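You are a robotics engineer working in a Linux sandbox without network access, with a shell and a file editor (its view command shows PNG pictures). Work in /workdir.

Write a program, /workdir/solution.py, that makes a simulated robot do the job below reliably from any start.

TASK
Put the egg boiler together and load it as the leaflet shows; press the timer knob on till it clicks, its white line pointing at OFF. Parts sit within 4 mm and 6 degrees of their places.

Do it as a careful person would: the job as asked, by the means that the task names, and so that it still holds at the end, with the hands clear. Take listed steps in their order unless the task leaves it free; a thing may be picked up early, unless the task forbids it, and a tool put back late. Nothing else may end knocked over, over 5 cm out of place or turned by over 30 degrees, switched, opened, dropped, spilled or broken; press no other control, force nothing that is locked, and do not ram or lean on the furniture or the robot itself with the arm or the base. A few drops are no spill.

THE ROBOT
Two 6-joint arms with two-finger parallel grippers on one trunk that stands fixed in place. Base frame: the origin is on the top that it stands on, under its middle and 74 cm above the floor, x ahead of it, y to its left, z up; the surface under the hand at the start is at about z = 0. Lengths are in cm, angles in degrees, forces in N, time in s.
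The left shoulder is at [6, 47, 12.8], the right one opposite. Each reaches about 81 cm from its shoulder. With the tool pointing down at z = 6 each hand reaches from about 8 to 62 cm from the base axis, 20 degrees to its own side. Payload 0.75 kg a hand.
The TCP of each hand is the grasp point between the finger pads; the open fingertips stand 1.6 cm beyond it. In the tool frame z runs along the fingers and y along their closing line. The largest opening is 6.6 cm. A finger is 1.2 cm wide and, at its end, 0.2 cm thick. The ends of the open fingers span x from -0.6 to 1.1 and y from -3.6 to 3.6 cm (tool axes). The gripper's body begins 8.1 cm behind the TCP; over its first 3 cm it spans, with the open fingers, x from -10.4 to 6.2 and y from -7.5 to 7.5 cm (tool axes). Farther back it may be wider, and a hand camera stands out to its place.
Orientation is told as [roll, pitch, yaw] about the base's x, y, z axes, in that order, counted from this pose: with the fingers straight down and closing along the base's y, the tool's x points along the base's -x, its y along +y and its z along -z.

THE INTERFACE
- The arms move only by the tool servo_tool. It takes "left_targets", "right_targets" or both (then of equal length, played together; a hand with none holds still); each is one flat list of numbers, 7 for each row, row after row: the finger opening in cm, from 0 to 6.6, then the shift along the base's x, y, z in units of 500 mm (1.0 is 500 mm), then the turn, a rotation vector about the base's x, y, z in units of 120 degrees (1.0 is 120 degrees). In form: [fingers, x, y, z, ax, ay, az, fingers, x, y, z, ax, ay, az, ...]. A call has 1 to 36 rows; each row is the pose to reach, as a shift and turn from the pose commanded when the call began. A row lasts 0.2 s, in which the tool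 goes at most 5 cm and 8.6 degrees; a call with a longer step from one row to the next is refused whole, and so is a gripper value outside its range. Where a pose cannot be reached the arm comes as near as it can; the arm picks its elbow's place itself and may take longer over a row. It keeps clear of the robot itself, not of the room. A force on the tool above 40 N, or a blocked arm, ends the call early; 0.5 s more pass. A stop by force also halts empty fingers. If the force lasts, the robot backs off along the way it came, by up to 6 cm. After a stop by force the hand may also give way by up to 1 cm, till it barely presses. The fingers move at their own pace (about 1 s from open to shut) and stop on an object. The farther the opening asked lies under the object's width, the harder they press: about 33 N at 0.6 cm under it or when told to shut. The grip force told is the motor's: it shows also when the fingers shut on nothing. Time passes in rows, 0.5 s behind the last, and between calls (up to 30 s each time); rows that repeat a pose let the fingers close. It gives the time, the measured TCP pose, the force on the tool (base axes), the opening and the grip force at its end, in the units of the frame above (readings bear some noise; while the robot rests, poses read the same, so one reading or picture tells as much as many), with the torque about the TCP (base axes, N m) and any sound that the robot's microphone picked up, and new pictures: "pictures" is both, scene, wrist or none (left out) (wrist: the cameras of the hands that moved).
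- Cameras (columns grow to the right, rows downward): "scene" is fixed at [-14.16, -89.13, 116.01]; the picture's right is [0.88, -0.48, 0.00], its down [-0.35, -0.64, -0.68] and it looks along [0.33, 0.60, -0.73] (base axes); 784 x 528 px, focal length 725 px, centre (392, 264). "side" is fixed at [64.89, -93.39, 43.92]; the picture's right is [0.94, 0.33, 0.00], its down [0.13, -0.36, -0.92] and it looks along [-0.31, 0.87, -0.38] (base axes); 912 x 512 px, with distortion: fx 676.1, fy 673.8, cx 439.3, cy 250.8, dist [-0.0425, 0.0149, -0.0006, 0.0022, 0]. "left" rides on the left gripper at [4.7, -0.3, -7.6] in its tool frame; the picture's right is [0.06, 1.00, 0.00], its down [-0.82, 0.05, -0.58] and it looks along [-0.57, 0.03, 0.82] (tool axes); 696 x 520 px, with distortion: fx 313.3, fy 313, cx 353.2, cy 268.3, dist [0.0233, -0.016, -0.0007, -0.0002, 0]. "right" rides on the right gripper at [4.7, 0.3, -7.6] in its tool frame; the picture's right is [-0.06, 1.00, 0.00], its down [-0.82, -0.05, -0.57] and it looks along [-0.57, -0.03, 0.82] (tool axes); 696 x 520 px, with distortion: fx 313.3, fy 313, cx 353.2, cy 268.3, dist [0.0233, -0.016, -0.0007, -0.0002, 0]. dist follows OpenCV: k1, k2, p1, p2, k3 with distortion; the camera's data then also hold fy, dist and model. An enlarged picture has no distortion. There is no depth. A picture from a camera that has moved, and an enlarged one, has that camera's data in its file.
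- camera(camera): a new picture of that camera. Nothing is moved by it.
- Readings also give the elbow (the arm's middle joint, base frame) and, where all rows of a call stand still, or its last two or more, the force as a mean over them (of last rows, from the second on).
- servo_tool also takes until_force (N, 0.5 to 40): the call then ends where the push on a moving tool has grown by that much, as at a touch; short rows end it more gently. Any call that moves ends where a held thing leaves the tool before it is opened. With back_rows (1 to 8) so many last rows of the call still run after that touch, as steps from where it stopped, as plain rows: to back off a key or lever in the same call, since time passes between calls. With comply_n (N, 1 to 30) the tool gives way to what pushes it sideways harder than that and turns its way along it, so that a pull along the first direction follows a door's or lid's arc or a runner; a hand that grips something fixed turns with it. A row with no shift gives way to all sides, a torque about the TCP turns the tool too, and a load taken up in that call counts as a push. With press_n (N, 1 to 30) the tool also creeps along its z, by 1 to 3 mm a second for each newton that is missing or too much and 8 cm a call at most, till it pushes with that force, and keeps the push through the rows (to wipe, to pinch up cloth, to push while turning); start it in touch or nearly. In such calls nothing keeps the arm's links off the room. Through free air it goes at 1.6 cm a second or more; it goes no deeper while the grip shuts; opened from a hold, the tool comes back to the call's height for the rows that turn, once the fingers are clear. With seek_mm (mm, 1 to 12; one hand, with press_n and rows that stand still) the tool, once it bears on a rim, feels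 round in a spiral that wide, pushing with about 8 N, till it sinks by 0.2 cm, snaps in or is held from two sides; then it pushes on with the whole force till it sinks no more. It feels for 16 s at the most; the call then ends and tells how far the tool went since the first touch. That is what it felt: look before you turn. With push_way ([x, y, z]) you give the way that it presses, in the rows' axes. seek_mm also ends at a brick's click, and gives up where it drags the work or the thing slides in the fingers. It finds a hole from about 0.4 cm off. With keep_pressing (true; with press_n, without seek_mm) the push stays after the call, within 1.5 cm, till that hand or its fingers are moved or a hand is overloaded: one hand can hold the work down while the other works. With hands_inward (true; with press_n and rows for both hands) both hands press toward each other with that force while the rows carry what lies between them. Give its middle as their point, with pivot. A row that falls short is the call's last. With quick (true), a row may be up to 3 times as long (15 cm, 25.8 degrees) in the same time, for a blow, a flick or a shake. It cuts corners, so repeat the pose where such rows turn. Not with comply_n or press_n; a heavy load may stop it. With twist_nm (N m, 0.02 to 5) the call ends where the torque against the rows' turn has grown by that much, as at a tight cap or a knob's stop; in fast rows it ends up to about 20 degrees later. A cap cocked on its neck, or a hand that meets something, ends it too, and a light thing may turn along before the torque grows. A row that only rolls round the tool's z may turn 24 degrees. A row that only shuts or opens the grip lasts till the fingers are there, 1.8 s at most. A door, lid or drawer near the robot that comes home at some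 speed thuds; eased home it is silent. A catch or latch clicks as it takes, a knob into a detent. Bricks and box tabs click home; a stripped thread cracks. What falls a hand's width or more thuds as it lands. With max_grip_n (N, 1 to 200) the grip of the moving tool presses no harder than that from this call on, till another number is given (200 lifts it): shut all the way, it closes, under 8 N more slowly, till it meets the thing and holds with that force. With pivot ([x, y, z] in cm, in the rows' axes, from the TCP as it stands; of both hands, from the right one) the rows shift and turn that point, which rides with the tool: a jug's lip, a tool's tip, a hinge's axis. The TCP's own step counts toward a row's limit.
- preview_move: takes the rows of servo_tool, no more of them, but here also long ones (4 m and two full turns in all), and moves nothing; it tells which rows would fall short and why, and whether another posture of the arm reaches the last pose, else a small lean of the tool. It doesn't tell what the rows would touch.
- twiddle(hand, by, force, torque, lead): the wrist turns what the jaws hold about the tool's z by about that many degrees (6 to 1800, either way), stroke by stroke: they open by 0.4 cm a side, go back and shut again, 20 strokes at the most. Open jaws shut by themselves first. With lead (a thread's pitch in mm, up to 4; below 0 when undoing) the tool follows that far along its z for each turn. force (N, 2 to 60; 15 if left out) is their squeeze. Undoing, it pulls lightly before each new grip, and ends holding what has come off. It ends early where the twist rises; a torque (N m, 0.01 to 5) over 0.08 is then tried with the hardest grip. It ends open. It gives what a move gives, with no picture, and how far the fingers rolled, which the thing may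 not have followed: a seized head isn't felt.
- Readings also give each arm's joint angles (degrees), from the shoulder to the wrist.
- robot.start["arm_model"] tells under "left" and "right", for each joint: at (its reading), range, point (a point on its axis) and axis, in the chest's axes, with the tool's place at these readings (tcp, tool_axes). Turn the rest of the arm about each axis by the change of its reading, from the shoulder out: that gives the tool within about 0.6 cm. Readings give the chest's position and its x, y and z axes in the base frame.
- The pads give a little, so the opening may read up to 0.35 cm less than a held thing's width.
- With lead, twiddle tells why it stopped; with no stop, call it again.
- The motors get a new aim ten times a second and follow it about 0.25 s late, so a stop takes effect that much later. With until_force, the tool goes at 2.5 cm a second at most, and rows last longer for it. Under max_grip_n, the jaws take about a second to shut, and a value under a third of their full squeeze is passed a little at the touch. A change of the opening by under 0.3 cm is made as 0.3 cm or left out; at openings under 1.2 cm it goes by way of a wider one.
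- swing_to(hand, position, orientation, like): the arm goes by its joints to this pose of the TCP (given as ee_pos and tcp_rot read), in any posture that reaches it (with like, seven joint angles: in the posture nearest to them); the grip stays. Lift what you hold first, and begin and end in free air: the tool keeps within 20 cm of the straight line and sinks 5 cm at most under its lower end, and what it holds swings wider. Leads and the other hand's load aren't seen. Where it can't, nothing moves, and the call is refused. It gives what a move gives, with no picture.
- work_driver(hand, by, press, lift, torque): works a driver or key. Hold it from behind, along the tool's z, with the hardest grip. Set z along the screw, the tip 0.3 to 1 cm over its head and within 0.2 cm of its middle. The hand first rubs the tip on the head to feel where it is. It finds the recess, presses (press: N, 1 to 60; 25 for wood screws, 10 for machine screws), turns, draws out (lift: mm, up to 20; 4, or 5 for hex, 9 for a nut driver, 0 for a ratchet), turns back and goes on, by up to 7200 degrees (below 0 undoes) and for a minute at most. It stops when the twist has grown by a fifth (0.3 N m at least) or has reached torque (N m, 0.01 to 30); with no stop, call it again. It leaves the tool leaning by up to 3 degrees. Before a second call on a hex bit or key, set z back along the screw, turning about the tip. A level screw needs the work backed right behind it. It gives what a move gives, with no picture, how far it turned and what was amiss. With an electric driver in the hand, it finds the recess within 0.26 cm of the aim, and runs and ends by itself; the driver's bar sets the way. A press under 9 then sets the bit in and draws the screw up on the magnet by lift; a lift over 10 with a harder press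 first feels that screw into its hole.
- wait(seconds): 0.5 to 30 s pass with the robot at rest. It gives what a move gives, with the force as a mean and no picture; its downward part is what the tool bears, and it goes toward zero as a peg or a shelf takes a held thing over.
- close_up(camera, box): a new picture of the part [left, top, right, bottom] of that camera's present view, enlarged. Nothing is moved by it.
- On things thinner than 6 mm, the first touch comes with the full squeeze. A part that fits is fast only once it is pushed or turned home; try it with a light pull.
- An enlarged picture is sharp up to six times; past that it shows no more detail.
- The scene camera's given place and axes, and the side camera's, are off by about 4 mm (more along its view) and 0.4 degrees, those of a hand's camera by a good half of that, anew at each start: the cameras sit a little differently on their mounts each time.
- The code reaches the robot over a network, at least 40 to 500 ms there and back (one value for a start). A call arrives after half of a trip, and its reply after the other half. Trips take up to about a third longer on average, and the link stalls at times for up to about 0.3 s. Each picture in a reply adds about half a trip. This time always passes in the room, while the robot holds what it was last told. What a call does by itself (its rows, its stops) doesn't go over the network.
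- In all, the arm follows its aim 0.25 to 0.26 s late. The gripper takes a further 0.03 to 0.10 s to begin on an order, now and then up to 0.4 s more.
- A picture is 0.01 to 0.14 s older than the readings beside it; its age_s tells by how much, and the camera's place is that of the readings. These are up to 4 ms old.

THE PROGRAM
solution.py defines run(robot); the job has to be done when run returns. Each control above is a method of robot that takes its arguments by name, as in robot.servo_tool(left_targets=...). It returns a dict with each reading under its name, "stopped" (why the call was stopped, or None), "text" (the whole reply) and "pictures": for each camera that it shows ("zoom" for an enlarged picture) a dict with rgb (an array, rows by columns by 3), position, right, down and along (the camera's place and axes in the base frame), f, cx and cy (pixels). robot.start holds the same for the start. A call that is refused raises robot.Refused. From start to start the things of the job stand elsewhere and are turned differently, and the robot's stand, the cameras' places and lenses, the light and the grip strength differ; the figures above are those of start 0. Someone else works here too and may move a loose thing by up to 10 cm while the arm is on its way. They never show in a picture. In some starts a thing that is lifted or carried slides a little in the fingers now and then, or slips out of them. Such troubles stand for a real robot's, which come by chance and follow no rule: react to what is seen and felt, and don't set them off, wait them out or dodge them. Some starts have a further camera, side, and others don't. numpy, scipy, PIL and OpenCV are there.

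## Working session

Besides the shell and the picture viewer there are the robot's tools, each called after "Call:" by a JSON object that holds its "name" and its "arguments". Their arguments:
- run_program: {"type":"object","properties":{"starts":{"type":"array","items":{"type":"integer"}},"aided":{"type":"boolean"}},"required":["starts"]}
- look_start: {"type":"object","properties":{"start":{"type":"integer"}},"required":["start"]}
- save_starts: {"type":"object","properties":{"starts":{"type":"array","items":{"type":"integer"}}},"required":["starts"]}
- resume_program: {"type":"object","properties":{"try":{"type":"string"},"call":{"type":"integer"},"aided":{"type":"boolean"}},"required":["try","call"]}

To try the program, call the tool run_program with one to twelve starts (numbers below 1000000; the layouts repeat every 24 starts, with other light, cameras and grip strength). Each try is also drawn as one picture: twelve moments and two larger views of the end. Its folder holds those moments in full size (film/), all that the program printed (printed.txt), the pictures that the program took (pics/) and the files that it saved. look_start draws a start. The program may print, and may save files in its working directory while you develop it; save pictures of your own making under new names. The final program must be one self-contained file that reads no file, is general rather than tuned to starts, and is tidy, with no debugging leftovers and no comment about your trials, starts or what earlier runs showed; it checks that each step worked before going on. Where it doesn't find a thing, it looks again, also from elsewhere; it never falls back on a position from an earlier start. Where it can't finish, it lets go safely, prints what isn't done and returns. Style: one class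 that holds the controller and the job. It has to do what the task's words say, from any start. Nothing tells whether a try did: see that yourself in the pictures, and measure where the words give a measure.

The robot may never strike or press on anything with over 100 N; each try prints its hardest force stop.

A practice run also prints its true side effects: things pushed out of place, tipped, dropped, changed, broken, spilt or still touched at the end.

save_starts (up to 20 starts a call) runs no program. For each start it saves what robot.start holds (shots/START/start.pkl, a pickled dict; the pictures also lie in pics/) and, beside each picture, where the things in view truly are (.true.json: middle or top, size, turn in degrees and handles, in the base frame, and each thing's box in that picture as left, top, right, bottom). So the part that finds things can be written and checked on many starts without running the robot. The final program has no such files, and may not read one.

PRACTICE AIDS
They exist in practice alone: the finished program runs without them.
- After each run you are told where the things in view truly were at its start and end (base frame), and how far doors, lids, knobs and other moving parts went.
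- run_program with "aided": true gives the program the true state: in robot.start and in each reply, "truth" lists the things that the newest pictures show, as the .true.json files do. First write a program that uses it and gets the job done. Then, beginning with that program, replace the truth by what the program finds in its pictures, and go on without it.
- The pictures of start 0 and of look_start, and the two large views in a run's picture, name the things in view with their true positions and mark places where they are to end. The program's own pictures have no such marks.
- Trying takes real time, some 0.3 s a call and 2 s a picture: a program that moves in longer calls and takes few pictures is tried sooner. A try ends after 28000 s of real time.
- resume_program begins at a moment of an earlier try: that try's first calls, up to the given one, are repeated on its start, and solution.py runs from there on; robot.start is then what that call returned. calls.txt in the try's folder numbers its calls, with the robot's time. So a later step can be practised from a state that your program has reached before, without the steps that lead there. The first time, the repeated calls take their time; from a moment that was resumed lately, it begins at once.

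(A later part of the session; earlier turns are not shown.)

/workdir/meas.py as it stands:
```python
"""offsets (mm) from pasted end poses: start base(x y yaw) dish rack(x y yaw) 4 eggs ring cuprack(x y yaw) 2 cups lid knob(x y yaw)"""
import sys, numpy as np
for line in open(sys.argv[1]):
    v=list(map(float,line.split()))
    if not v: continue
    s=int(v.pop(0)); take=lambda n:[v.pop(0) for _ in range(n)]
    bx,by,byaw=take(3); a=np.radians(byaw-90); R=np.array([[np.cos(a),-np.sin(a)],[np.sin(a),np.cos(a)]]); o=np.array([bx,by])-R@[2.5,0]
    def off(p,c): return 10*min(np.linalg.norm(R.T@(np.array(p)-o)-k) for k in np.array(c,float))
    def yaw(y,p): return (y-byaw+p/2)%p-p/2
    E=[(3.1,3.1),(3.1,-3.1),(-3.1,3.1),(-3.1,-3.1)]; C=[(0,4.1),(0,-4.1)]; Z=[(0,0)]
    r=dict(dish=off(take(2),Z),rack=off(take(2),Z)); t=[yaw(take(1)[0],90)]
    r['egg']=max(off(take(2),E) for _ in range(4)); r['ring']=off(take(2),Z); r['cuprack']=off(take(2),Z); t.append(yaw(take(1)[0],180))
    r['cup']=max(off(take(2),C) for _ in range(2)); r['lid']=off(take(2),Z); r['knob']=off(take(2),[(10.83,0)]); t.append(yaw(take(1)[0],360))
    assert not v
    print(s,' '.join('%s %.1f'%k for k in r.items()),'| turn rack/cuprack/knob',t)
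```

Call:
{"name": "run_program", "arguments": {"starts": [145,156,157,158,159,160,161,162,163,164,165,166]}}

```text
start 145: the program ran to its end; ended at 934 s after 516 calls; force stops 0; side effects: none; picture: runs/041_start145/film.png
truly, at the start (base frame, cm): egg boiler base middle [37.0, 0.0, 3.9], turned -90.0 degrees; water dish middle [27.8, -35.3, 1.6], turned 160.0 degrees; red egg rack middle [30.6, 19.9, 3.4], turned -94.0 degrees; white egg middle [18.9, 42.4, 2.9], turned -30.0 degrees; white egg middle [31.9, 40.4, 4.3], turned -90.0 degrees; white egg middle [17.6, 16.5, 2.9], turned -104.0 degrees; white egg middle [31.9, 33.6, 4.3], turned -90.0 degrees; steam ring middle [51.5, 41.7, 4.0], turned -95.0 degrees; white cup rack middle [29.3, -19.8, 3.1], turned -90.0 degrees; poaching cup middle [43.5, 21.0, 2.2], turned -90.0 degrees; poaching cup middle [50.0, 15.5, 2.2], turned -90.0 degrees; boiler lid middle [51.2, -31.7, 5.0], turned 97.0 degrees; timer knob middle [51.3, 3.4, 0.9], turned 2.0 degrees; red napkin middle [30.8, -57.2, 2.1], its own corners [[31.3, -55.2, 0.1], [40.4, -59.6, 0.2], [37.1, -49.0, 0.1], [20.7, -53.4, 0.1]], 33% lying open; green drying board middle [37.5, 28.0, 1.2], turned -90.0 degrees; green drying board middle [37.5, -28.0, 0.4], turned -90.0 degrees
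truly, at the end (base frame, cm): egg boiler base middle [36.9, 0.0, 3.9], turned -90.0 degrees; water dish middle [39.5, 0.0, 4.8], turned -121.0 degrees; red egg rack middle [39.4, -0.1, 9.6], turned -89.0 degrees; white egg middle [36.3, 2.9, 9.2], turned 139.0 degrees; white egg middle [42.5, 3.1, 9.2], turned -169.0 degrees; white egg middle [42.6, -3.1, 9.1], turned -119.0 degrees; white egg middle [36.4, -3.3, 9.1], turned 121.0 degrees; steam ring middle [39.5, 0.1, 10.4], turned -134.0 degrees; white cup rack middle [39.5, 0.2, 15.3], turned -90.0 degrees; poaching cup middle [39.5, 4.2, 13.6], turned -69.0 degrees; poaching cup middle [39.5, -3.9, 13.6], turned -128.0 degrees; boiler lid middle [39.5, 0.0, 17.2], turned 128.0 degrees; timer knob middle [28.7, 0.0, 3.9], turned -88.0 degrees; red napkin middle [30.8, -57.2, 2.1], its own corners [[31.3, -55.2, 0.1], [40.4, -59.6, 0.2], [37.1, -49.0, 0.1], [20.7, -53.4, 0.1]], 33% lying open; green drying board middle [37.5, 28.0, 1.2], turned -90.0 degrees; green drying board middle [37.5, -28.0, 0.4], turned -90.0 degrees
Trying again: the left arm was stopped: stopped in row 5 (left hand): the held thing left the tool; the commanded pose is now the measured one.
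The egg boiler is put together and loaded.

start 156: the program ran to its end; ended at 778 s after 459 calls; force stops 0; side effects: none; picture: runs/041_start156/film.png
truly, at the start (base frame, cm): egg boiler base middle [35.1, -0.1, 3.9], turned -86.0 degrees; water dish middle [27.3, -36.9, 1.6], turned 22.0 degrees; red egg rack middle [29.5, 19.2, 3.4], turned -90.0 degrees; white egg middle [19.5, 37.0, 2.9], turned 175.0 degrees; white egg middle [32.0, 40.1, 4.3], turned -90.0 degrees; white egg middle [21.5, 30.5, 3.7], turned -92.0 degrees; white egg middle [32.1, 33.3, 4.3], turned -90.0 degrees; steam ring middle [53.5, 38.8, 4.0], turned 51.0 degrees; white cup rack middle [28.3, -20.4, 3.1], turned -90.0 degrees; poaching cup middle [41.8, 16.7, 2.2], turned -119.0 degrees; poaching cup middle [50.2, 15.3, 2.2], turned -90.0 degrees; boiler lid middle [52.5, -40.8, 4.8], turned -129.0 degrees; timer knob middle [51.3, -17.3, 1.7], turned -57.0 degrees; green drying board middle [37.7, 27.7, 1.2], turned -90.0 degrees; green drying board middle [36.6, -28.5, 0.4], turned -90.0 degrees; egg boiler leaflet middle [65.7, 0.6, 13.3], turned -89.0 degrees
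truly, at the end (base frame, cm): egg boiler base middle [35.1, -0.1, 3.9], turned -86.0 degrees; water dish middle [37.6, 0.1, 4.8], turned 86.0 degrees; red egg rack middle [37.7, 0.0, 9.6], turned -86.0 degrees; white egg middle [40.6, 3.3, 9.2], turned -71.0 degrees; white egg middle [34.4, 2.9, 9.2], turned -166.0 degrees; white egg middle [41.0, -2.8, 9.1], turned -176.0 degrees; white egg middle [34.8, -3.3, 9.2], turned 115.0 degrees; steam ring middle [37.6, 0.0, 10.4], turned 24.0 degrees; white cup rack middle [37.7, 0.1, 15.3], turned -86.0 degrees; poaching cup middle [38.0, -3.9, 13.6], turned -156.0 degrees; poaching cup middle [37.4, 4.3, 13.6], turned -116.0 degrees; boiler lid middle [37.7, 0.0, 17.2], turned -74.0 degrees; timer knob middle [26.8, -0.7, 3.9], turned -86.0 degrees; red napkin middle [30.8, -57.1, 2.1], its own corners [[31.3, -55.2, 0.1], [40.4, -59.5, 0.2], [37.2, -49.0, 0.1], [20.7, -53.4, 0.1]], 33% lying open; green drying board middle [36.6, -28.5, 0.4], turned -90.0 degrees; green drying board middle [37.7, 27.7, 1.2], turned -90.0 degrees
Trying again: the fingers missed the egg 1.
The egg boiler is put together and loaded.

start 157: the program ran to its end; ended at 865 s after 574 calls; force stops 0; side effects: none; picture: runs/041_start157/film.png
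truly, at the start (base frame, cm): egg boiler base middle [37.3, 0.7, 3.9], turned -92.0 degrees; water dish middle [26.8, -35.1, 1.6], turned 8.0 degrees; red egg rack middle [29.3, 19.5, 3.4], turned -90.0 degrees; white egg middle [25.1, 40.4, 4.3], turned -90.0 degrees; white egg middle [29.6, 49.5, 2.3], turned -6.0 degrees; white egg middle [16.2, 33.1, 2.9], turned 165.0 degrees; white egg middle [31.9, 33.6, 4.3], turned -90.0 degrees; steam ring middle [54.8, 36.4, 4.1], turned -1.0 degrees; white cup rack middle [26.6, -18.3, 3.1], turned -90.0 degrees; poaching cup middle [41.6, 17.8, 2.2], turned 111.0 degrees; poaching cup middle [50.0, 15.5, 2.2], turned -90.0 degrees; boiler lid middle [50.5, -38.6, 4.8], turned 84.0 degrees; timer knob middle [37.1, -13.4, 1.7], turned 15.0 degrees; red napkin middle [30.8, -57.2, 2.1], its own corners [[31.3, -55.2, 0.1], [40.4, -59.6, 0.2], [37.1, -49.0, 0.1], [20.7, -53.4, 0.1]], 33% lying open; green drying board middle [37.5, 28.0, 1.2], turned -90.0 degrees; green drying board middle [34.8, -26.5, 0.4], turned -90.0 degrees
truly, at the end (base frame, cm): egg boiler base middle [37.2, 0.7, 3.9], turned -92.0 degrees; water dish middle [39.7, 0.7, 4.8], turned 96.0 degrees; red egg rack middle [39.9, 0.6, 9.6], turned -90.0 degrees; white egg middle [36.8, 3.7, 9.2], turned 168.0 degrees; white egg middle [43.0, -2.5, 9.2], turned -75.0 degrees; white egg middle [43.0, 3.7, 9.2], turned -65.0 degrees; white egg middle [36.8, -2.5, 9.2], turned -100.0 degrees; steam ring middle [39.8, 0.7, 10.4], turned -10.0 degrees; white cup rack middle [39.8, 0.7, 15.3], turned -94.0 degrees; poaching cup middle [39.6, -3.3, 13.6], turned 61.0 degrees; poaching cup middle [40.0, 4.8, 13.6], turned -114.0 degrees; boiler lid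 middle [39.9, 0.7, 17.2], turned 134.0 degrees; timer knob middle [29.0, 1.0, 3.9], turned -93.0 degrees; red napkin middle [30.8, -57.2, 2.1], its own corners [[31.3, -55.2, 0.1], [40.4, -59.6, 0.2], [37.1, -49.0, 0.1], [20.7, -53.4, 0.1]], 33% lying open; green drying board middle [37.5, 28.0, 1.2], turned -90.0 degrees; green drying board middle [34.8, -26.5, 0.4], turned -90.0 degrees
Trying again: the egg 3 cannot be brought to its place.
The egg boiler is put together and loaded.

start 158: the program ran to its end; ended at 820 s after 423 calls; force stops 0; side effects: none; picture: runs/041_start158/film.png
truly, at the start (base frame, cm): egg boiler base middle [35.7, 1.2, 3.9], turned -92.0 degrees; water dish middle [26.6, -39.3, 1.6], turned 148.0 degrees; red egg rack middle [29.3, 19.5, 3.4], turned -90.0 degrees; white egg middle [25.1, 40.4, 4.3], turned -90.0 degrees; white egg middle [31.9, 40.4, 4.3], turned -90.0 degrees; white egg middle [18.2, 21.1, 2.9], turned 5.0 degrees; white egg middle [31.9, 33.6, 4.3], turned -90.0 degrees; steam ring middle [44.8, 45.9, 4.1], turned 95.0 degrees; white cup rack middle [29.3, -19.8, 3.1], turned -90.0 degrees; poaching cup middle [43.5, 21.0, 2.2], turned -90.0 degrees; poaching cup middle [50.0, 15.5, 2.2], turned -90.0 degrees; boiler lid middle [45.0, -35.5, 5.0], turned -90.0 degrees; timer knob middle [48.4, -17.7, 1.7], turned -75.0 degrees; green drying board middle [37.5, 28.0, 1.2], turned -90.0 degrees; green drying board middle [37.5, -28.0, 0.4], turned -90.0 degrees; egg boiler leaflet middle [66.9, -2.2, 13.3], turned -91.0 degrees
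truly, at the end (base frame, cm): egg boiler base middle [35.7, 1.2, 3.9], turned -92.0 degrees; water dish middle [38.2, 1.1, 4.8], turned -114.0 degrees; red egg rack middle [38.3, 1.2, 9.6], turned -92.0 degrees; white egg middle [35.3, 4.4, 9.2], turned -102.0 degrees; white egg middle [41.5, 4.2, 9.2], turned -173.0 degrees; white egg middle [41.4, -2.0, 9.2], turned -18.0 degrees; white egg middle [35.1, -1.8, 9.1], turned -32.0 degrees; steam ring middle [38.3, 1.2, 10.4], turned 31.0 degrees; white cup rack middle [38.3, 1.3, 15.3], turned -92.0 degrees; poaching cup middle [38.3, 5.4, 13.6], turned -111.0 degrees; poaching cup middle [38.1, -2.7, 13.6], turned -132.0 degrees; boiler lid middle [38.3, 1.3, 17.2], turned -63.0 degrees; timer knob middle [27.5, 1.5, 3.9], turned -89.0 degrees; red napkin middle [30.8, -57.2, 2.1], its own corners [[31.3, -55.2, 0.1], [40.4, -59.6, 0.2], [37.1, -49.0, 0.1], [20.7, -53.4, 0.1]], 33% lying open; green drying board middle [37.5, 28.0, 1.2], turned -90.0 degrees; green drying board middle [37.5, -28.0, 0.4], turned -90.0 degrees
The egg boiler is put together and loaded.

start 159: the program ran to its end; ended at 872 s after 427 calls; force stops 0; side effects: none; picture: runs/041_start159/film.png
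truly, at the start (base frame, cm): egg boiler base middle [36.4, -0.3, 3.9], turned -92.0 degrees; water dish middle [26.1, -37.6, 1.6], turned -33.0 degrees; red egg rack middle [28.6, 20.3, 3.4], turned -92.0 degrees; white egg middle [15.8, 36.4, 2.9], turned -92.0 degrees; white egg middle [25.3, 45.5, 3.7], turned 3.0 degrees; white egg middle [15.4, 21.7, 2.9], turned 129.0 degrees; white egg middle [31.7, 34.3, 4.3], turned -92.0 degrees; steam ring middle [53.9, 40.8, 3.9], turned 165.0 degrees; white cup rack middle [29.3, -19.8, 3.1], turned -90.0 degrees; poaching cup middle [40.2, 16.1, 2.2], turned 4.0 degrees; poaching cup middle [48.9, 20.6, 2.2], turned 79.0 degrees; boiler lid middle [54.9, -36.1, 4.9], turned -102.0 degrees; timer knob middle [49.0, -12.7, 1.7], turned -40.0 degrees; green drying board middle [37.1, 28.5, 1.2], turned -92.0 degrees; green drying board middle [37.5, -28.0, 0.4], turned -90.0 degrees; egg boiler leaflet middle [66.6, 0.8, 13.3], turned -89.0 degrees
truly, at the end (base frame, cm): egg boiler base middle [36.4, -0.3, 3.9], turned -92.0 degrees; water dish middle [38.8, -0.3, 4.8], turned -45.0 degrees; red egg rack middle [39.0, -0.4, 9.6], turned -91.0 degrees; white egg middle [42.1, 2.6, 9.2], turned 34.0 degrees; white egg middle [35.9, 2.8, 9.2], turned -37.0 degrees; white egg middle [42.0, -3.6, 9.2], turned 93.0 degrees; white egg middle [35.8, -3.4, 9.1], turned -61.0 degrees; steam ring middle [38.9, -0.4, 10.4], turned 144.0 degrees; white cup rack middle [38.8, -0.3, 15.3], turned -92.0 degrees; poaching cup middle [38.6, -4.3, 13.6], turned -17.0 degrees; poaching cup middle [39.0, 3.9, 13.6], turned 47.0 degrees; boiler lid middle [39.0, -0.5, 17.2], turned -53.0 degrees; timer knob middle [28.1, 0.0,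 3.9], turned -91.0 degrees; red napkin middle [30.8, -57.1, 2.1], its own corners [[31.3, -55.2, 0.1], [40.4, -59.5, 0.2], [37.2, -49.0, 0.1], [20.7, -53.4, 0.1]], 33% lying open; green drying board middle [37.0, 28.7, 1.2], turned -92.0 degrees; green drying board middle [37.5, -28.0, 0.4], turned -90.0 degrees
The egg boiler is put together and loaded.

start 160: the program ran to its end; ended at 826 s after 493 calls; force stops 1, the hardest at 40 N; side effects: none; picture: runs/041_start160/film.png
truly, at the start (base frame, cm): egg boiler base middle [36.0, -4.1, 3.9], turned -92.0 degrees; water dish middle [29.7, -41.9, 1.6], turned 106.0 degrees; red egg rack middle [29.3, 14.5, 3.4], turned -90.0 degrees; white egg middle [17.2, 38.6, 2.9], turned -141.0 degrees; white egg middle [26.8, 44.0, 2.3], turned -14.0 degrees; white egg middle [15.5, 18.0, 2.9], turned -47.0 degrees; white egg middle [31.9, 28.6, 4.3], turned -90.0 degrees; steam ring middle [44.0, 33.5, 4.2], turned -89.0 degrees; white cup rack middle [32.7, -26.7, 3.1], turned 87.0 degrees; poaching cup middle [43.5, 16.0, 2.2], turned -90.0 degrees; poaching cup middle [50.0, 10.5, 2.2], turned -90.0 degrees; boiler lid middle [54.0, -40.7, 4.9], turned -130.0 degrees; timer knob middle [52.3, -10.6, 0.9], turned -80.0 degrees; green drying board middle [37.5, 23.0, 1.2], turned -90.0 degrees; green drying board middle [36.3, -33.1, 0.4], turned -89.0 degrees; red napkin middle [30.8, -62.2, 2.1], its own corners [[31.3, -60.2, 0.1], [40.4, -64.6, 0.2], [37.1, -54.0, 0.1], [20.7, -58.4, 0.1]], 33% lying open
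truly, at the end (base frame, cm): egg boiler base middle [36.0, -4.1, 3.9], turned -92.0 degrees; water dish middle [38.5, -4.3, 4.8], turned 144.0 degrees; red egg rack middle [38.6, -4.3, 9.6], turned -92.0 degrees; white egg middle [35.7, -1.1, 9.2], turned 46.0 degrees; white egg middle [41.6, -7.5, 9.1], turned 178.0 degrees; white egg middle [35.4, -7.3, 9.2], turned -80.0 degrees; white egg middle [41.8, -1.3, 9.2], turned 98.0 degrees; steam ring middle [38.5, -4.3, 10.4], turned -138.0 degrees; white cup rack middle [38.5, -4.2, 15.3], turned 89.0 degrees; poaching cup middle [38.6, 0.0, 13.6], turned -113.0 degrees; poaching cup middle [38.4, -8.3, 13.6], turned -142.0 degrees; boiler lid middle [38.4, -4.3, 17.2], turned -84.0 degrees; timer knob middle [27.7, -3.8, 3.9], turned -90.0 degrees; green drying board middle [36.3, -33.1, 0.4], turned -89.0 degrees; red napkin middle [30.8, -62.2, 2.1], its own corners [[31.3, -60.2, 0.1], [40.4, -64.6, 0.2], [37.1, -54.0, 0.1], [20.7, -58.4, 0.1]], 33% lying open; green drying board middle [37.5, 23.0, 1.2], turned -90.0 degrees
Trying again: the left arm was stopped: stopped in row 2 (left hand): the force on the tool passed its limit at 40 N (the readings are from after the stop); the commanded pose is now the measured one.
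The egg boiler is put together and loaded.

start 161: the program ran to its end; ended at 1553 s after 850 calls; force stops 0; side effects: none; picture: runs/041_start161/film.png
truly, at the start (base frame, cm): egg boiler base middle [35.8, -0.2, 3.9], turned 83.0 degrees; water dish middle [27.5, -38.0, 1.6], turned -90.0 degrees; red egg rack middle [29.3, 19.5, 3.4], turned -90.0 degrees; white egg middle [15.1, 35.3, 2.2], turned -83.0 degrees; white egg middle [31.9, 40.4, 4.3], turned -90.0 degrees; white egg middle [17.6, 28.8, 2.9], turned -29.0 degrees; white egg middle [31.9, 33.6, 4.3], turned -90.0 degrees; steam ring middle [48.4, 41.0, 4.1], turned -118.0 degrees; white cup rack middle [29.3, -19.8, 3.1], turned -90.0 degrees; poaching cup middle [40.8, 20.0, 2.2], turned 174.0 degrees; poaching cup middle [50.0, 15.5, 2.2], turned -90.0 degrees; boiler lid middle [50.7, -32.1, 5.0], turned -170.0 degrees; timer knob middle [51.0, -19.4, 1.7], turned -82.0 degrees; green drying board middle [37.5, 28.0, 1.2], turned -90.0 degrees; green drying board middle [37.5, -28.0, 0.4], turned -90.0 degrees; egg boiler leaflet middle [66.6, 1.4, 13.3], turned -89.0 degrees
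truly, at the end (base frame, cm): egg boiler base middle [35.7, -0.4, 3.9], turned 81.0 degrees; water dish middle [33.2, -0.1, 4.8], turned -49.0 degrees; red egg rack middle [33.1, 0.1, 9.6], turned 172.0 degrees; white egg middle [35.8, -3.4, 9.1], turned -38.0 degrees; white egg middle [30.5, 3.6, 9.2], turned -140.0 degrees; white egg middle [36.6, 2.8, 9.2], turned 174.0 degrees; white egg middle [29.6, -2.6, 9.2], turned -45.0 degrees; steam ring middle [33.2, -0.1, 10.4], turned -169.0 degrees; white cup rack middle [33.3, 0.0, 15.3], turned -98.0 degrees; poaching cup middle [32.7, -4.0, 13.6], turned -135.0 degrees; poaching cup middle [33.9, 4.0, 13.6], turned -131.0 degrees; boiler lid middle [33.3, -0.1, 17.2], turned -129.0 degrees; timer knob middle [43.9, -1.7, 3.9], turned 79.0 degrees; red napkin middle [30.8, -57.2, 2.1], its own corners [[31.3, -55.2, 0.1], [40.4, -59.6, 0.2], [37.1, -49.0, 0.1], [20.7, -53.4, 0.1]], 33% lying open; green drying board middle [37.5, 28.0, 1.2], turned -90.0 degrees; green drying board middle [37.5, -28.0, 0.4], turned -90.0 degrees
Trying again: the knob does not go in.
Trying again: the egg rack does not go in.
Trying again: something is in the way of the egg 4.
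Trying again: the right arm was stopped: stopped in row 6 (right hand): the held thing left the tool; the commanded pose is now the measured one.
The egg boiler is put together and loaded.

start 162: the program ran to its end; ended at 832 s after 504 calls; force stops 0; side effects: none; picture: runs/041_start162/film.png
truly, at the start (base frame, cm): egg boiler base middle [37.4, -1.4, 3.9], turned -91.0 degrees; water dish middle [26.5, -38.3, 1.6], turned -91.0 degrees; red egg rack middle [30.8, 19.2, 3.4], turned 179.0 degrees; white egg middle [17.5, 36.9, 2.9], turned -139.0 degrees; white egg middle [31.9, 40.4, 4.3], turned -90.0 degrees; white egg middle [17.2, 25.6, 2.9], turned 124.0 degrees; white egg middle [31.9, 33.6, 4.3], turned -90.0 degrees; steam ring middle [49.2, 44.9, 4.0], turned -89.0 degrees; white cup rack middle [26.9, -20.1, 3.1], turned -180.0 degrees; poaching cup middle [50.0, 21.7, 2.2], turned -22.0 degrees; poaching cup middle [45.4, 13.3, 2.2], turned -19.0 degrees; boiler lid middle [52.4, -32.9, 5.0], turned -11.0 degrees; timer knob middle [40.1, -18.6, 1.7], turned 176.0 degrees; green drying board middle [37.5, 28.0, 1.2], turned -90.0 degrees; green drying board middle [36.7, -28.5, 0.4], turned -91.0 degrees; egg boiler leaflet middle [67.5, 1.0, 13.3], turned -90.0 degrees
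truly, at the end (base frame, cm): egg boiler base middle [37.4, -1.3, 3.9], turned -92.0 degrees; water dish middle [39.9, -1.5, 4.8], turned -107.0 degrees; red egg rack middle [39.8, -1.5, 9.6], turned 180.0 degrees; white egg middle [36.8, 1.6, 9.2], turned -34.0 degrees; white egg middle [43.0, 1.5, 9.1], turned -150.0 degrees; white egg middle [42.9, -4.7, 9.1], turned 180.0 degrees; white egg middle [36.7, -4.6, 9.2], turned 111.0 degrees; steam ring middle [39.9, -1.4, 10.4], turned -121.0 degrees; white cup rack middle [39.8, -1.4, 15.3], turned -92.0 degrees; poaching cup middle [40.0, 2.8, 13.6], turned -54.0 degrees; poaching cup middle [39.6, -5.5, 13.6], turned -63.0 degrees; boiler lid middle [40.0, -1.4, 17.2], turned 16.0 degrees; timer knob middle [29.1, -1.1, 3.9], turned -91.0 degrees; red napkin middle [30.8, -57.1, 2.1], its own corners [[31.3, -55.2, 0.1], [40.4, -59.5, 0.2], [37.2, -49.0, 0.1], [20.7, -53.4, 0.1]], 33% lying open; green drying board middle [36.7, -28.5, 0.4], turned -91.0 degrees; green drying board middle [37.5, 28.0, 1.2], turned -90.0 degrees
The egg boiler is put together and loaded.

start 163: the program ran to its end; ended at 702 s after 402 calls; force stops 0; side effects: none; picture: runs/041_start163/film.png
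truly, at the start (base frame, cm): egg boiler base middle [35.3, 0.4, 3.9], turned -93.0 degrees; water dish middle [26.3, -35.5, 1.6], turned 150.0 degrees; red egg rack middle [29.3, 19.5, 3.4], turned -90.0 degrees; white egg middle [19.7, 43.2, 2.7], turned -91.0 degrees; white egg middle [27.4, 49.3, 2.3], turned 176.0 degrees; white egg middle [17.3, 22.3, 2.9], turned 132.0 degrees; white egg middle [31.9, 33.6, 4.3], turned -90.0 degrees; steam ring middle [51.3, 36.8, 4.2], turned -125.0 degrees; white cup rack middle [29.3, -19.8, 3.1], turned -90.0 degrees; poaching cup middle [43.5, 21.0, 2.2], turned -90.0 degrees; poaching cup middle [51.3, 12.8, 2.2], turned 179.0 degrees; boiler lid middle [47.8, -31.3, 5.0], turned 93.0 degrees; timer knob middle [42.8, -12.6, 1.7], turned -80.0 degrees; red napkin middle [30.8, -57.2, 2.1], its own corners [[31.3, -55.2, 0.1], [40.4, -59.6, 0.2], [37.1, -49.0, 0.1], [20.7, -53.4, 0.1]], 33% lying open; green drying board middle [37.5, -28.0, 0.4], turned -90.0 degrees; green drying board middle [37.5, 28.0, 1.2], turned -90.0 degrees
truly, at the end (base frame, cm): egg boiler base middle [35.3, 0.4, 3.9], turned -93.0 degrees; water dish middle [37.9, 0.4, 4.8], turned -144.0 degrees; red egg rack middle [37.8, 0.5, 9.6], turned -93.0 degrees; white egg middle [34.9, 3.7, 9.2], turned -126.0 degrees; white egg middle [40.8, -2.8, 9.2], turned 42.0 degrees; white egg middle [34.6, -2.5, 9.2], turned -172.0 degrees; white egg middle [41.1, 3.4, 9.2], turned -163.0 degrees; steam ring middle [37.8, 0.3, 10.4], turned -137.0 degrees; white cup rack middle [37.9, 0.4, 15.3], turned -93.0 degrees; poaching cup middle [38.1, 4.5, 13.6], turned -123.0 degrees; poaching cup middle [37.7, -3.7, 13.6], turned 146.0 degrees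; boiler lid middle [37.8, 0.4, 17.2], turned 120.0 degrees; timer knob middle [27.1, 0.9, 3.9], turned -93.0 degrees; red napkin middle [30.8, -57.2, 2.1], its own corners [[31.3, -55.2, 0.1], [40.4, -59.6, 0.2], [37.1, -49.0, 0.1], [20.7, -53.4, 0.1]], 33% lying open; green drying board middle [37.5, 28.0, 1.2], turned -90.0 degrees; green drying board middle [37.5, -28.0, 0.4], turned -90.0 degrees
The egg boiler is put together and loaded.

start 164: the program ran to its end; ended at 789 s after 463 calls; force stops 0; side effects: none; picture: runs/041_start164/film.png
truly, at the start (base frame, cm): egg boiler base middle [36.9, -0.4, 3.9], turned -90.0 degrees; water dish middle [24.8, -38.8, 1.6], turned -119.0 degrees; red egg rack middle [29.3, 19.5, 3.4], turned -90.0 degrees; white egg middle [17.9, 37.3, 2.9], turned -142.0 degrees; white egg middle [31.9, 40.4, 4.3], turned -90.0 degrees; white egg middle [18.3, 29.5, 2.9], turned 80.0 degrees; white egg middle [31.9, 33.6, 4.3], turned -90.0 degrees; steam ring middle [43.5, 37.4, 4.2], turned -90.0 degrees; white cup rack middle [31.0, -18.4, 3.1], turned -5.0 degrees; poaching cup middle [43.5, 21.0, 2.2], turned -90.0 degrees; poaching cup middle [50.0, 15.5, 2.2], turned -90.0 degrees; boiler lid middle [50.3, -32.1, 5.0], turned 92.0 degrees; timer knob middle [52.4, -15.3, 1.7], turned -57.0 degrees; green drying board middle [37.5, 28.0, 1.2], turned -90.0 degrees; green drying board middle [37.5, -28.0, 0.4], turned -90.0 degrees; egg boiler leaflet middle [66.8, 2.1, 13.3], turned -90.0 degrees
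truly, at the end (base frame, cm): egg boiler base middle [36.9, -0.4, 3.9], turned -90.0 degrees; water dish middle [39.5, -0.4, 4.8], turned -131.0 degrees; red egg rack middle [39.3, -0.3, 9.6], turned -90.0 degrees; white egg middle [36.2, 2.8, 9.2], turned 124.0 degrees; white egg middle [42.4, 2.8, 9.1], turned -180.0 degrees; white egg middle [36.2, -3.4, 9.2], turned -24.0 degrees; white egg middle [42.5, -3.4, 9.1], turned -180.0 degrees; steam ring middle [39.4, -0.4, 10.4], turned -100.0 degrees; white cup rack middle [39.5, -0.3, 15.3], turned 90.0 degrees; poaching cup middle [39.5, 3.8, 13.6], turned -121.0 degrees; poaching cup middle [39.4, -4.4, 13.6], turned -120.0 degrees; boiler lid middle [39.5, -0.4, 17.2], turned 132.0 degrees; timer knob middle [28.6, -0.5, 3.9], turned -86.0 degrees; red napkin middle [30.8, -57.1, 2.1], its own corners [[31.3, -55.2, 0.1], [40.4, -59.5, 0.2], [37.2, -49.0, 0.1], [20.7, -53.4, 0.1]], 33% lying open; green drying board middle [37.5, 28.0, 1.2], turned -90.0 degrees; green drying board middle [37.5, -28.0, 0.4], turned -90.0 degrees
The egg boiler is put together and loaded.

start 165: the program ran to its end; ended at 783 s after 468 calls; force stops 0; side effects: none; picture: runs/041_start165/film.png
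truly, at the start (base frame, cm): egg boiler base middle [35.9, 0.1, 3.9], turned -90.0 degrees; water dish middle [26.3, -38.7, 1.6], turned -88.0 degrees; red egg rack middle [29.3, 19.5, 3.4], turned -90.0 degrees; white egg middle [18.3, 35.4, 2.9], turned -83.0 degrees; white egg middle [31.9, 40.4, 4.3], turned -90.0 degrees; white egg middle [25.1, 33.6, 4.3], turned -90.0 degrees; white egg middle [21.3, 48.7, 2.3], turned -16.0 degrees; steam ring middle [49.6, 38.6, 4.2], turned -112.0 degrees; white cup rack middle [27.5, -20.4, 3.1], turned -88.0 degrees; poaching cup middle [43.5, 21.0, 2.2], turned -90.0 degrees; poaching cup middle [50.0, 15.5, 2.2], turned -90.0 degrees; boiler lid middle [52.2, -38.9, 4.8], turned -1.0 degrees; timer knob middle [46.6, -11.8, 1.7], turned 117.0 degrees; green drying board middle [36.0, -28.4, 0.4], turned -88.0 degrees; green drying board middle [37.5, 28.0, 1.2], turned -90.0 degrees; egg boiler leaflet middle [66.9, -4.5, 13.3], turned -92.0 degrees
truly, at the end (base frame, cm): egg boiler base middle [35.8, 0.0, 3.9], turned -89.0 degrees; water dish middle [38.4, 0.1, 4.8], turned -98.0 degrees; red egg rack middle [38.5, 0.1, 9.6], turned -90.0 degrees; white egg middle [41.6, 3.2, 9.2], turned 36.0 degrees; white egg middle [35.4, 3.1, 9.1], turned -120.0 degrees; white egg middle [35.4, -3.1, 9.1], turned 90.0 degrees; white egg middle [41.6, -3.0, 9.2], turned 164.0 degrees; steam ring middle [38.3, 0.1, 10.4], turned -151.0 degrees; white cup rack middle [38.3, 0.2, 15.3], turned -89.0 degrees; poaching cup middle [38.3, 4.2, 13.6], turned -110.0 degrees; poaching cup middle [38.3, -3.9, 13.6], turned -110.0 degrees; boiler lid middle [38.2, 0.1, 17.2], turned 50.0 degrees; timer knob middle [27.5, -0.1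, 3.9], turned -89.0 degrees; red napkin middle [30.8, -57.1, 2.1], its own corners [[31.3, -55.2, 0.1], [40.4, -59.5, 0.2], [37.2, -49.0, 0.1], [20.7, -53.4, 0.1]], 33% lying open; green drying board middle [36.0, -28.4, 0.4], turned -88.0 degrees; green drying board middle [37.5, 28.0, 1.2], turned -90.0 degrees
Trying again: the egg rack is not where it was.
The egg boiler is put together and loaded.

start 166: the program ran to its end; ended at 876 s after 471 calls; force stops 0; side effects: none; picture: runs/041_start166/film.png
truly, at the start (base frame, cm): egg boiler base middle [36.2, -5.9, 3.9], turned -87.0 degrees; water dish middle [26.3, -39.9, 1.6], turned 88.0 degrees; red egg rack middle [29.3, 14.5, 3.4], turned -90.0 degrees; white egg middle [17.5, 34.2, 2.9], turned 178.0 degrees; white egg middle [23.5, 39.2, 3.7], turned 92.0 degrees; white egg middle [17.5, 9.2, 2.9], turned -136.0 degrees; white egg middle [31.9, 28.6, 4.3], turned -90.0 degrees; steam ring middle [52.8, 32.5, 4.1], turned 3.0 degrees; white cup rack middle [29.3, -24.8, 3.1], turned -90.0 degrees; poaching cup middle [43.5, 16.0, 2.2], turned -90.0 degrees; poaching cup middle [50.0, 10.5, 2.2], turned -90.0 degrees; boiler lid middle [54.9, -42.7, 4.8], turned 49.0 degrees; timer knob middle [40.6, -25.4, 1.7], turned -3.0 degrees; green drying board middle [37.5, 23.0, 1.2], turned -90.0 degrees; egg boiler leaflet middle [66.0, -1.0, 13.3], turned -88.0 degrees; green drying board middle [37.5, -33.0, 0.4], turned -90.0 degrees
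truly, at the end (base frame, cm): egg boiler base middle [36.3, -5.8, 3.9], turned -88.0 degrees; water dish middle [38.9, -5.7, 4.8], turned 127.0 degrees; red egg rack middle [38.8, -5.7, 9.6], turned -85.0 degrees; white egg middle [41.7, -2.4, 9.2], turned -51.0 degrees; white egg middle [35.5, -2.9, 9.2], turned 73.0 degrees; white egg middle [42.2, -8.6, 9.1], turned 125.0 degrees; white egg middle [36.0, -9.1, 9.2], turned 99.0 degrees; steam ring middle [38.9, -5.7, 10.4], turned -77.0 degrees; white cup rack middle [38.9, -5.6, 15.3], turned -88.0 degrees; poaching cup middle [38.8, -1.5, 13.6], turned -108.0 degrees; poaching cup middle [38.9, -9.7, 13.6], turned -97.0 degrees; boiler lid middle [38.9, -5.7, 17.2], turned 88.0 degrees; timer knob middle [28.0, -6.1, 3.9], turned -89.0 degrees; green drying board middle [37.5, -33.0, 0.4], turned -90.0 degrees; red napkin middle [30.8, -62.2, 2.1], its own corners [[31.3, -60.2, 0.1], [40.4, -64.6, 0.2], [37.1, -54.0, 0.1], [20.7, -58.4, 0.1]], 33% lying open; green drying board middle [37.5, 23.0, 1.2], turned -90.0 degrees
The egg boiler is put together and loaded.
```

```bash
cd /workdir; cp solution.py sol_041.py; cat > e041.txt <<'E'
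145 36.9 0.0 -90 39.5 0.0 39.4 -0.1 -89 36.3 2.9 42.5 3.1 42.6 -3.1 36.4 -3.3 39.5 0.1 39.5 0.2 -90 39.5 4.2 39.5 -3.9 39.5 0.0 28.7 0.0 -88
156 35.1 -0.1 -86 37.6 0.1 37.7 0.0 -86 40.6 3.3 34.4 2.9 41.0 -2.8 34.8 -3.3 37.6 0.0 37.7 0.1 -86 38.0 -3.9 37.4 4.3 37.7 0.0 26.8 -0.7 -86
157 37.2 0.7 -92 39.7 0.7 39.9 0.6 -90 36.8 3.7 43.0 -2.5 43.0 3.7 36.8 -2.5 39.8 0.7 39.8 0.7 -94 39.6 -3.3 40.0 4.8 39.9 0.7 29.0 1.0 -93
158 35.7 1.2 -92 38.2 1.1 38.3 1.2 -92 35.3 4.4 41.5 4.2 41.4 -2.0 35.1 -1.8 38.3 1.2 38.3 1.3 -92 38.3 5.4 38.1 -2.7 38.3 1.3 27.5 1.5 -89
159 36.4 -0.3 -92 38.8 -0.3 39.0 -0.4 -91 42.1 2.6 35.9 2.8 42.0 -3.6 35.8 -3.4 38.9 -0.4 38.8 -0.3 -92 38.6 -4.3 39.0 3.9 39.0 -0.5 28.1 0.0 -91
160 36.0 -4.1 -92 38.5 -4.3 38.6 -4.3 -92 35.7 -1.1 41.6 -7.5 35.4 -7.3 41.8 -1.3 38.5 -4.3 38.5 -4.2 89 38.6 0.0 38.4 -8.3 38.4 -4.3 27.7 -3.8 -90
161 35.7 -0.4 81 33.2 -0.1 33.1 0.1 172 35.8 -3.4 30.5 3.6 36.6 2.8 29.6 -2.6 33.2 -0.1 33.3 0.0 -98 32.7 -4.0 33.9 4.0 33.3 -0.1 43.9 -1.7 79
162 37.4 -1.3 -92 39.9 -1.5 39.8 -1.5 180 36.8 1.6 43.0 1.5 42.9 -4.7 36.7 -4.6 39.9 -1.4 39.8 -1.4 -92 40.0 2.8 39.6 -5.5 40.0 -1.4 29.1 -1.1 -91
163 35.3 0.4 -93 37.9 0.4 37.8 0.5 -93 34.9 3.7 40.8 -2.8 34.6 -2.5 41.1 3.4 37.8 0.3 37.9 0.4 -93 38.1 4.5 37.7 -3.7 37.8 0.4 27.1 0.9 -93
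164 36.9 -0.4 -90 39.5 -0.4 39.3 -0.3 -90 36.2 2.8 42.4 2.8 36.2 -3.4 42.5 -3.4 39.4 -0.4 39.5 -0.3 90 39.5 3.8 39.4 -4.4 39.5 -0.4 28.6 -0.5 -86
165 35.8 0.0 -89 38.4 0.1 38.5 0.1 -90 41.6 3.2 35.4 3.1 35.4 -3.1 41.6 -3.0 38.3 0.1 38.3 0.2 -89 38.3 4.2 38.3 -3.9 38.2 0.1 27.5 -0.1 -89
166 36.3 -5.8 -88 38.9 -5.7 38.8 -5.7 -85 41.7 -2.4 35.5 -2.9 42.2 -8.6 36.0 -9.1 38.9 -5.7 38.9 -5.6 -88 38.8 -1.5 38.9 -9.7 38.9 -5.7 28.0 -6.1 -89
E
python3 meas.py e041.txt; grep -n -v -E "servo_tool$|close_up$" runs/041_start160/calls.txt | head; grep -n -v -E "servo_tool$|close_up$" runs/041_start161/calls.txt | head; grep -n -v -E "servo_tool$|close_up$" runs/041_start145/calls.txt | head
```

```text
145 dish 1.0 rack 1.0 egg 2.2 ring 1.4 cuprack 2.2 cup 2.2 lid 1.0 knob 1.3 | turn rack/cuprack/knob [1.0, 0.0, 2.0]
156 dish 0.3 rack 1.3 egg 1.5 ring 0.7 cuprack 1.1 cup 1.7 lid 1.3 knob 0.2 | turn rack/cuprack/knob [0.0, 0.0, 0.0]
157 dish 0.9 rack 2.0 egg 3.3 ring 1.3 cuprack 1.3 cup 1.9 lid 2.2 knob 1.3 | turn rack/cuprack/knob [2.0, -2.0, -1.0]
158 dish 0.1 rack 1.3 egg 2.3 ring 1.3 cuprack 2.1 cup 2.9 lid 2.1 knob 1.3 | turn rack/cuprack/knob [0.0, 0.0, 3.0]
159 dish 1.3 rack 1.0 egg 1.1 ring 0.1 cuprack 1.3 cup 2.4 lid 1.5 knob 0.3 | turn rack/cuprack/knob [1.0, 0.0, 1.0]
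160 dish 1.1 rack 1.5 egg 2.3 ring 1.1 cuprack 0.1 cup 1.0 lid 1.5 knob 0.3 | turn rack/cuprack/knob [0.0, 1.0, 2.0]
161 dish 1.0 rack 1.7 egg 2.9 ring 1.0 cuprack 0.7 cup 1.3 lid 1.1 knob 0.3 | turn rack/cuprack/knob [1.0, 1.0, -2.0]
162 dish 1.1 rack 1.5 egg 2.4 ring 0.1 cuprack 1.0 cup 1.6 lid 1.0 knob 0.9 | turn rack/cuprack/knob [2.0, 0.0, 1.0]
163 dish 1.7 rack 2.3 egg 2.0 ring 0.3 cuprack 1.7 cup 1.7 lid 1.3 knob 1.3 | turn rack/cuprack/knob [0.0, 0.0, 0.0]
164 dish 1.0 rack 1.4 egg 1.4 ring 0.0 cuprack 1.4 cup 1.4 lid 1.0 knob 1.0 | turn rack/cuprack/knob [0.0, 0.0, 4.0]
165 dish 1.2 rack 2.1 egg 2.5 ring 0.6 cuprack 1.6 cup 1.7 lid 1.1 knob 0.5 | turn rack/cuprack/knob [-1.0, 0.0, 0.0]
166 dish 1.0 rack 0.1 egg 2.6 ring 1.0 cuprack 1.5 cup 1.8 lid 1.0 knob 0.3 | turn rack/cuprack/knob [3.0, 0.0, -1.0]
```

View /workdir/runs/041_start160/film.png

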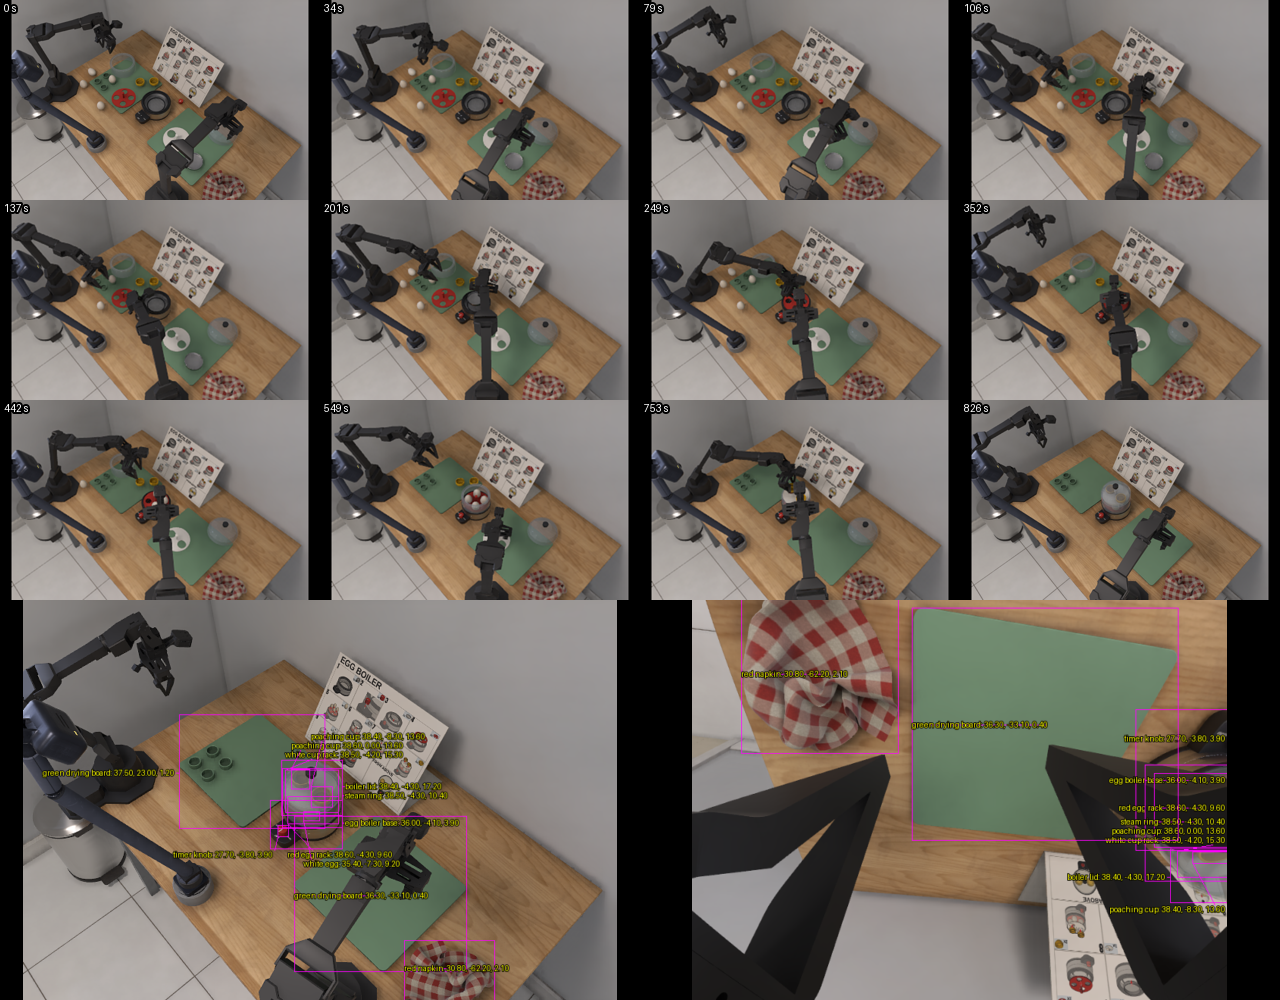

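```bash
cd /workdir; cat > solution.py <<'E'
import sys; sys.path.insert(0,"/workdir"); import dev
def run(robot): dev.go(robot)
E
```

```text
(no output)
```

Call:
{"name": "run_program", "arguments": {"starts": [160,161], "aided": true}}

```text
start 160: the program ran to its end; ended at 804 s after 496 calls; force stops 0; side effects: none; picture: runs/042_start160/film.png
truly, at the start (base frame, cm): egg boiler base middle [36.0, -4.1, 3.9], turned -92.0 degrees; water dish middle [29.7, -41.9, 1.6], turned 106.0 degrees; red egg rack middle [29.3, 14.5, 3.4], turned -90.0 degrees; white egg middle [17.2, 38.6, 2.9], turned -141.0 degrees; white egg middle [26.8, 44.0, 2.3], turned -14.0 degrees; white egg middle [15.5, 18.0, 2.9], turned -47.0 degrees; white egg middle [31.9, 28.6, 4.3], turned -90.0 degrees; steam ring middle [44.0, 33.5, 4.2], turned -89.0 degrees; white cup rack middle [32.7, -26.7, 3.1], turned 87.0 degrees; poaching cup middle [43.5, 16.0, 2.2], turned -90.0 degrees; poaching cup middle [50.0, 10.5, 2.2], turned -90.0 degrees; boiler lid middle [54.0, -40.7, 4.9], turned -130.0 degrees; timer knob middle [52.3, -10.6, 0.9], turned -80.0 degrees; green drying board middle [37.5, 23.0, 1.2], turned -90.0 degrees; green drying board middle [36.3, -33.1, 0.4], turned -89.0 degrees; red napkin middle [30.8, -62.2, 2.1], its own corners [[31.3, -60.2, 0.1], [40.4, -64.6, 0.2], [37.1, -54.0, 0.1], [20.7, -58.4, 0.1]], 33% lying open
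truly, at the end (base frame, cm): egg boiler base middle [36.0, -4.1, 3.9], turned -92.0 degrees; water dish middle [38.5, -4.2, 4.8], turned 144.0 degrees; red egg rack middle [38.4, -4.1, 9.6], turned -92.0 degrees; white egg middle [35.5, -0.9, 9.2], turned 46.0 degrees; white egg middle [41.4, -7.3, 9.2], turned 164.0 degrees; white egg middle [35.2, -7.1, 9.2], turned -81.0 degrees; white egg middle [41.7, -1.1, 9.2], turned -144.0 degrees; steam ring middle [38.5, -4.2, 10.4], turned -142.0 degrees; white cup rack middle [38.4, -4.1, 15.3], turned 87.0 degrees; poaching cup middle [38.6, -0.1, 13.6], turned -123.0 degrees; poaching cup middle [38.2, -8.2, 13.6], turned -176.0 degrees; boiler lid middle [38.6, -4.1, 17.2], turned -83.0 degrees; timer knob middle [27.7, -3.9, 3.9], turned -92.0 degrees; green drying board middle [36.3, -33.1, 0.4], turned -89.0 degrees; red napkin middle [30.8, -62.2, 2.1], its own corners [[31.3, -60.2, 0.1], [40.4, -64.6, 0.2], [37.1, -54.0, 0.1], [20.7, -58.4, 0.1]], 33% lying open; green drying board middle [37.5, 23.0, 1.2], turned -90.0 degrees
it 0.53 TRUE [-0.1  -0.09 17.2 ] tilt 0 yaw 9.0
[495 z191] travel left [26.02 43.   27.8 ] q [-12. -18.  98.   0. 100.   1.] miss [0.29 0.15 0.12] 4.8s cpu 0.0
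[496 z191] travel right [ 26.02 -43.    27.8 ] q [ 10. -20.  97.   3. 101.  -3.] miss [ 0.48  0.24 -0.53] 3.3s cpu 0.0
The egg boiler is put together and loaded.
offsets {'left': array([ 0.03,  0.17, -0.61, -0.32,  0.01, -0.34]), 'right': array([ 0.9 ,  0.6 , -0.6 , -3.07,  0.35,  1.15])}
real 1034 s {'servo_tool': 719, 'close_up': 196}

start 161: the program ran to its end; ended at 1297 s after 703 calls; force stops 0; side effects: none; picture: runs/042_start161/film.png
truly, at the start (base frame, cm): egg boiler base middle [35.8, -0.2, 3.9], turned 83.0 degrees; water dish middle [27.5, -38.0, 1.6], turned -90.0 degrees; red egg rack middle [29.3, 19.5, 3.4], turned -90.0 degrees; white egg middle [15.1, 35.3, 2.2], turned -83.0 degrees; white egg middle [31.9, 40.4, 4.3], turned -90.0 degrees; white egg middle [17.6, 28.8, 2.9], turned -29.0 degrees; white egg middle [31.9, 33.6, 4.3], turned -90.0 degrees; steam ring middle [48.4, 41.0, 4.1], turned -118.0 degrees; white cup rack middle [29.3, -19.8, 3.1], turned -90.0 degrees; poaching cup middle [40.8, 20.0, 2.2], turned 174.0 degrees; poaching cup middle [50.0, 15.5, 2.2], turned -90.0 degrees; boiler lid middle [50.7, -32.1, 5.0], turned -170.0 degrees; timer knob middle [51.0, -19.4, 1.7], turned -82.0 degrees; green drying board middle [37.5, 28.0, 1.2], turned -90.0 degrees; green drying board middle [37.5, -28.0, 0.4], turned -90.0 degrees; egg boiler leaflet middle [66.6, 1.4, 13.3], turned -89.0 degrees
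truly, at the end (base frame, cm): egg boiler base middle [35.9, -0.1, 3.9], turned 84.0 degrees; water dish middle [33.3, 0.0, 4.8], turned -55.0 degrees; red egg rack middle [33.5, 0.2, 9.6], turned -95.0 degrees; white egg middle [36.3, -3.2, 9.1], turned -66.0 degrees; white egg middle [30.7, 3.6, 9.1], turned -125.0 degrees; white egg middle [36.9, 3.0, 9.2], turned 35.0 degrees; white egg middle [30.2, -2.6, 9.2], turned 115.0 degrees; steam ring middle [33.4, 0.0, 10.4], turned -169.0 degrees; white cup rack middle [33.5, 0.1, 15.3], turned -96.0 degrees; poaching cup middle [33.0, -3.9, 13.6], turned -150.0 degrees; poaching cup middle [33.9, 4.2, 13.6], turned -130.0 degrees; boiler lid middle [33.4, 0.0, 17.2], turned -136.0 degrees; timer knob middle [44.1, -1.0, 3.9], turned 84.0 degrees; red napkin middle [30.8, -57.2, 2.1], its own corners [[31.3, -55.2, 0.1], [40.4, -59.6, 0.2], [37.1, -49.0, 0.1], [20.7, -53.4, 0.1]], 33% lying open; green drying board middle [37.5, 28.0, 1.2], turned -90.0 degrees; green drying board middle [37.5, -28.0, 0.4], turned -90.0 degrees
9 TRUE [ 0.   -0.16 17.2 ] tilt 0 yaw 140.0
[702 z276] travel left [26.02 43.01 27.79] q [-12. -18.  96.   0. 101.   4.] miss [ 0.28  0.3  -0.22] 5.4s cpu 0.0
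[703 z276] travel right [ 26.02 -42.99  27.79] q [ 12. -19.  96.  -1.  99.  -4.] miss [ 0.49 -0.02 -1.1 ] 3.9s cpu 0.0
The egg boiler is put together and loaded.
offsets {'left': array([ 0.  , -0.18,  0.12, -0.18,  0.39, -5.35]), 'right': array([-1.17,  0.05, -0.5 ,  1.81,  2.52,  3.23])}
real 1820 s {'servo_tool': 1187, 'close_up': 341}
```

```bash
cd /workdir; cp sol_041.py solution.py; ls runs | tail -3; for s in 160 161; do grep -n -E "Trying|Stopping|INSTALL" runs/042_start$s/printed.txt | cut -c1-200; done
```

```text
041_start166
042_start160
042_start161
92:[47 z30] INSTALL knob call 47 clock 89.5
174:[118 z50] INSTALL dish call 118 clock 199.6
216:[145 z61] INSTALL egg rack call 145 clock 251.8
258:[171 z72] INSTALL egg call 171 clock 288.5
508:[316 z125] INSTALL ring call 316 clock 532.0
549:[344 z136] INSTALL cup rack call 344 clock 572.8
594:[370 z147] INSTALL cup call 370 clock 610.4
726:[464 z180] INSTALL lid call 464 clock 751.7
91:[50 z33] INSTALL knob call 50 clock 99.2
219:[151 z67] INSTALL dish call 151 clock 261.2
261:[178 z78] INSTALL egg rack call 178 clock 316.2
303:[204 z89] INSTALL egg call 204 clock 356.1
499:[333 z133] INSTALL egg rack call 333 clock 644.2
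670:[430 z170] INSTALL ring call 430 clock 827.1
711:[460 z181] INSTALL cup rack call 460 clock 875.5
722:Trying again: the right arm was stopped: stopped in row 6 (right hand): the held thing left the tool; the commanded pose is now the measured one.
821:[526 z210] INSTALL cup call 526 clock 982.3
1056:[671 z265] INSTALL lid call 671 clock 1241.5
```

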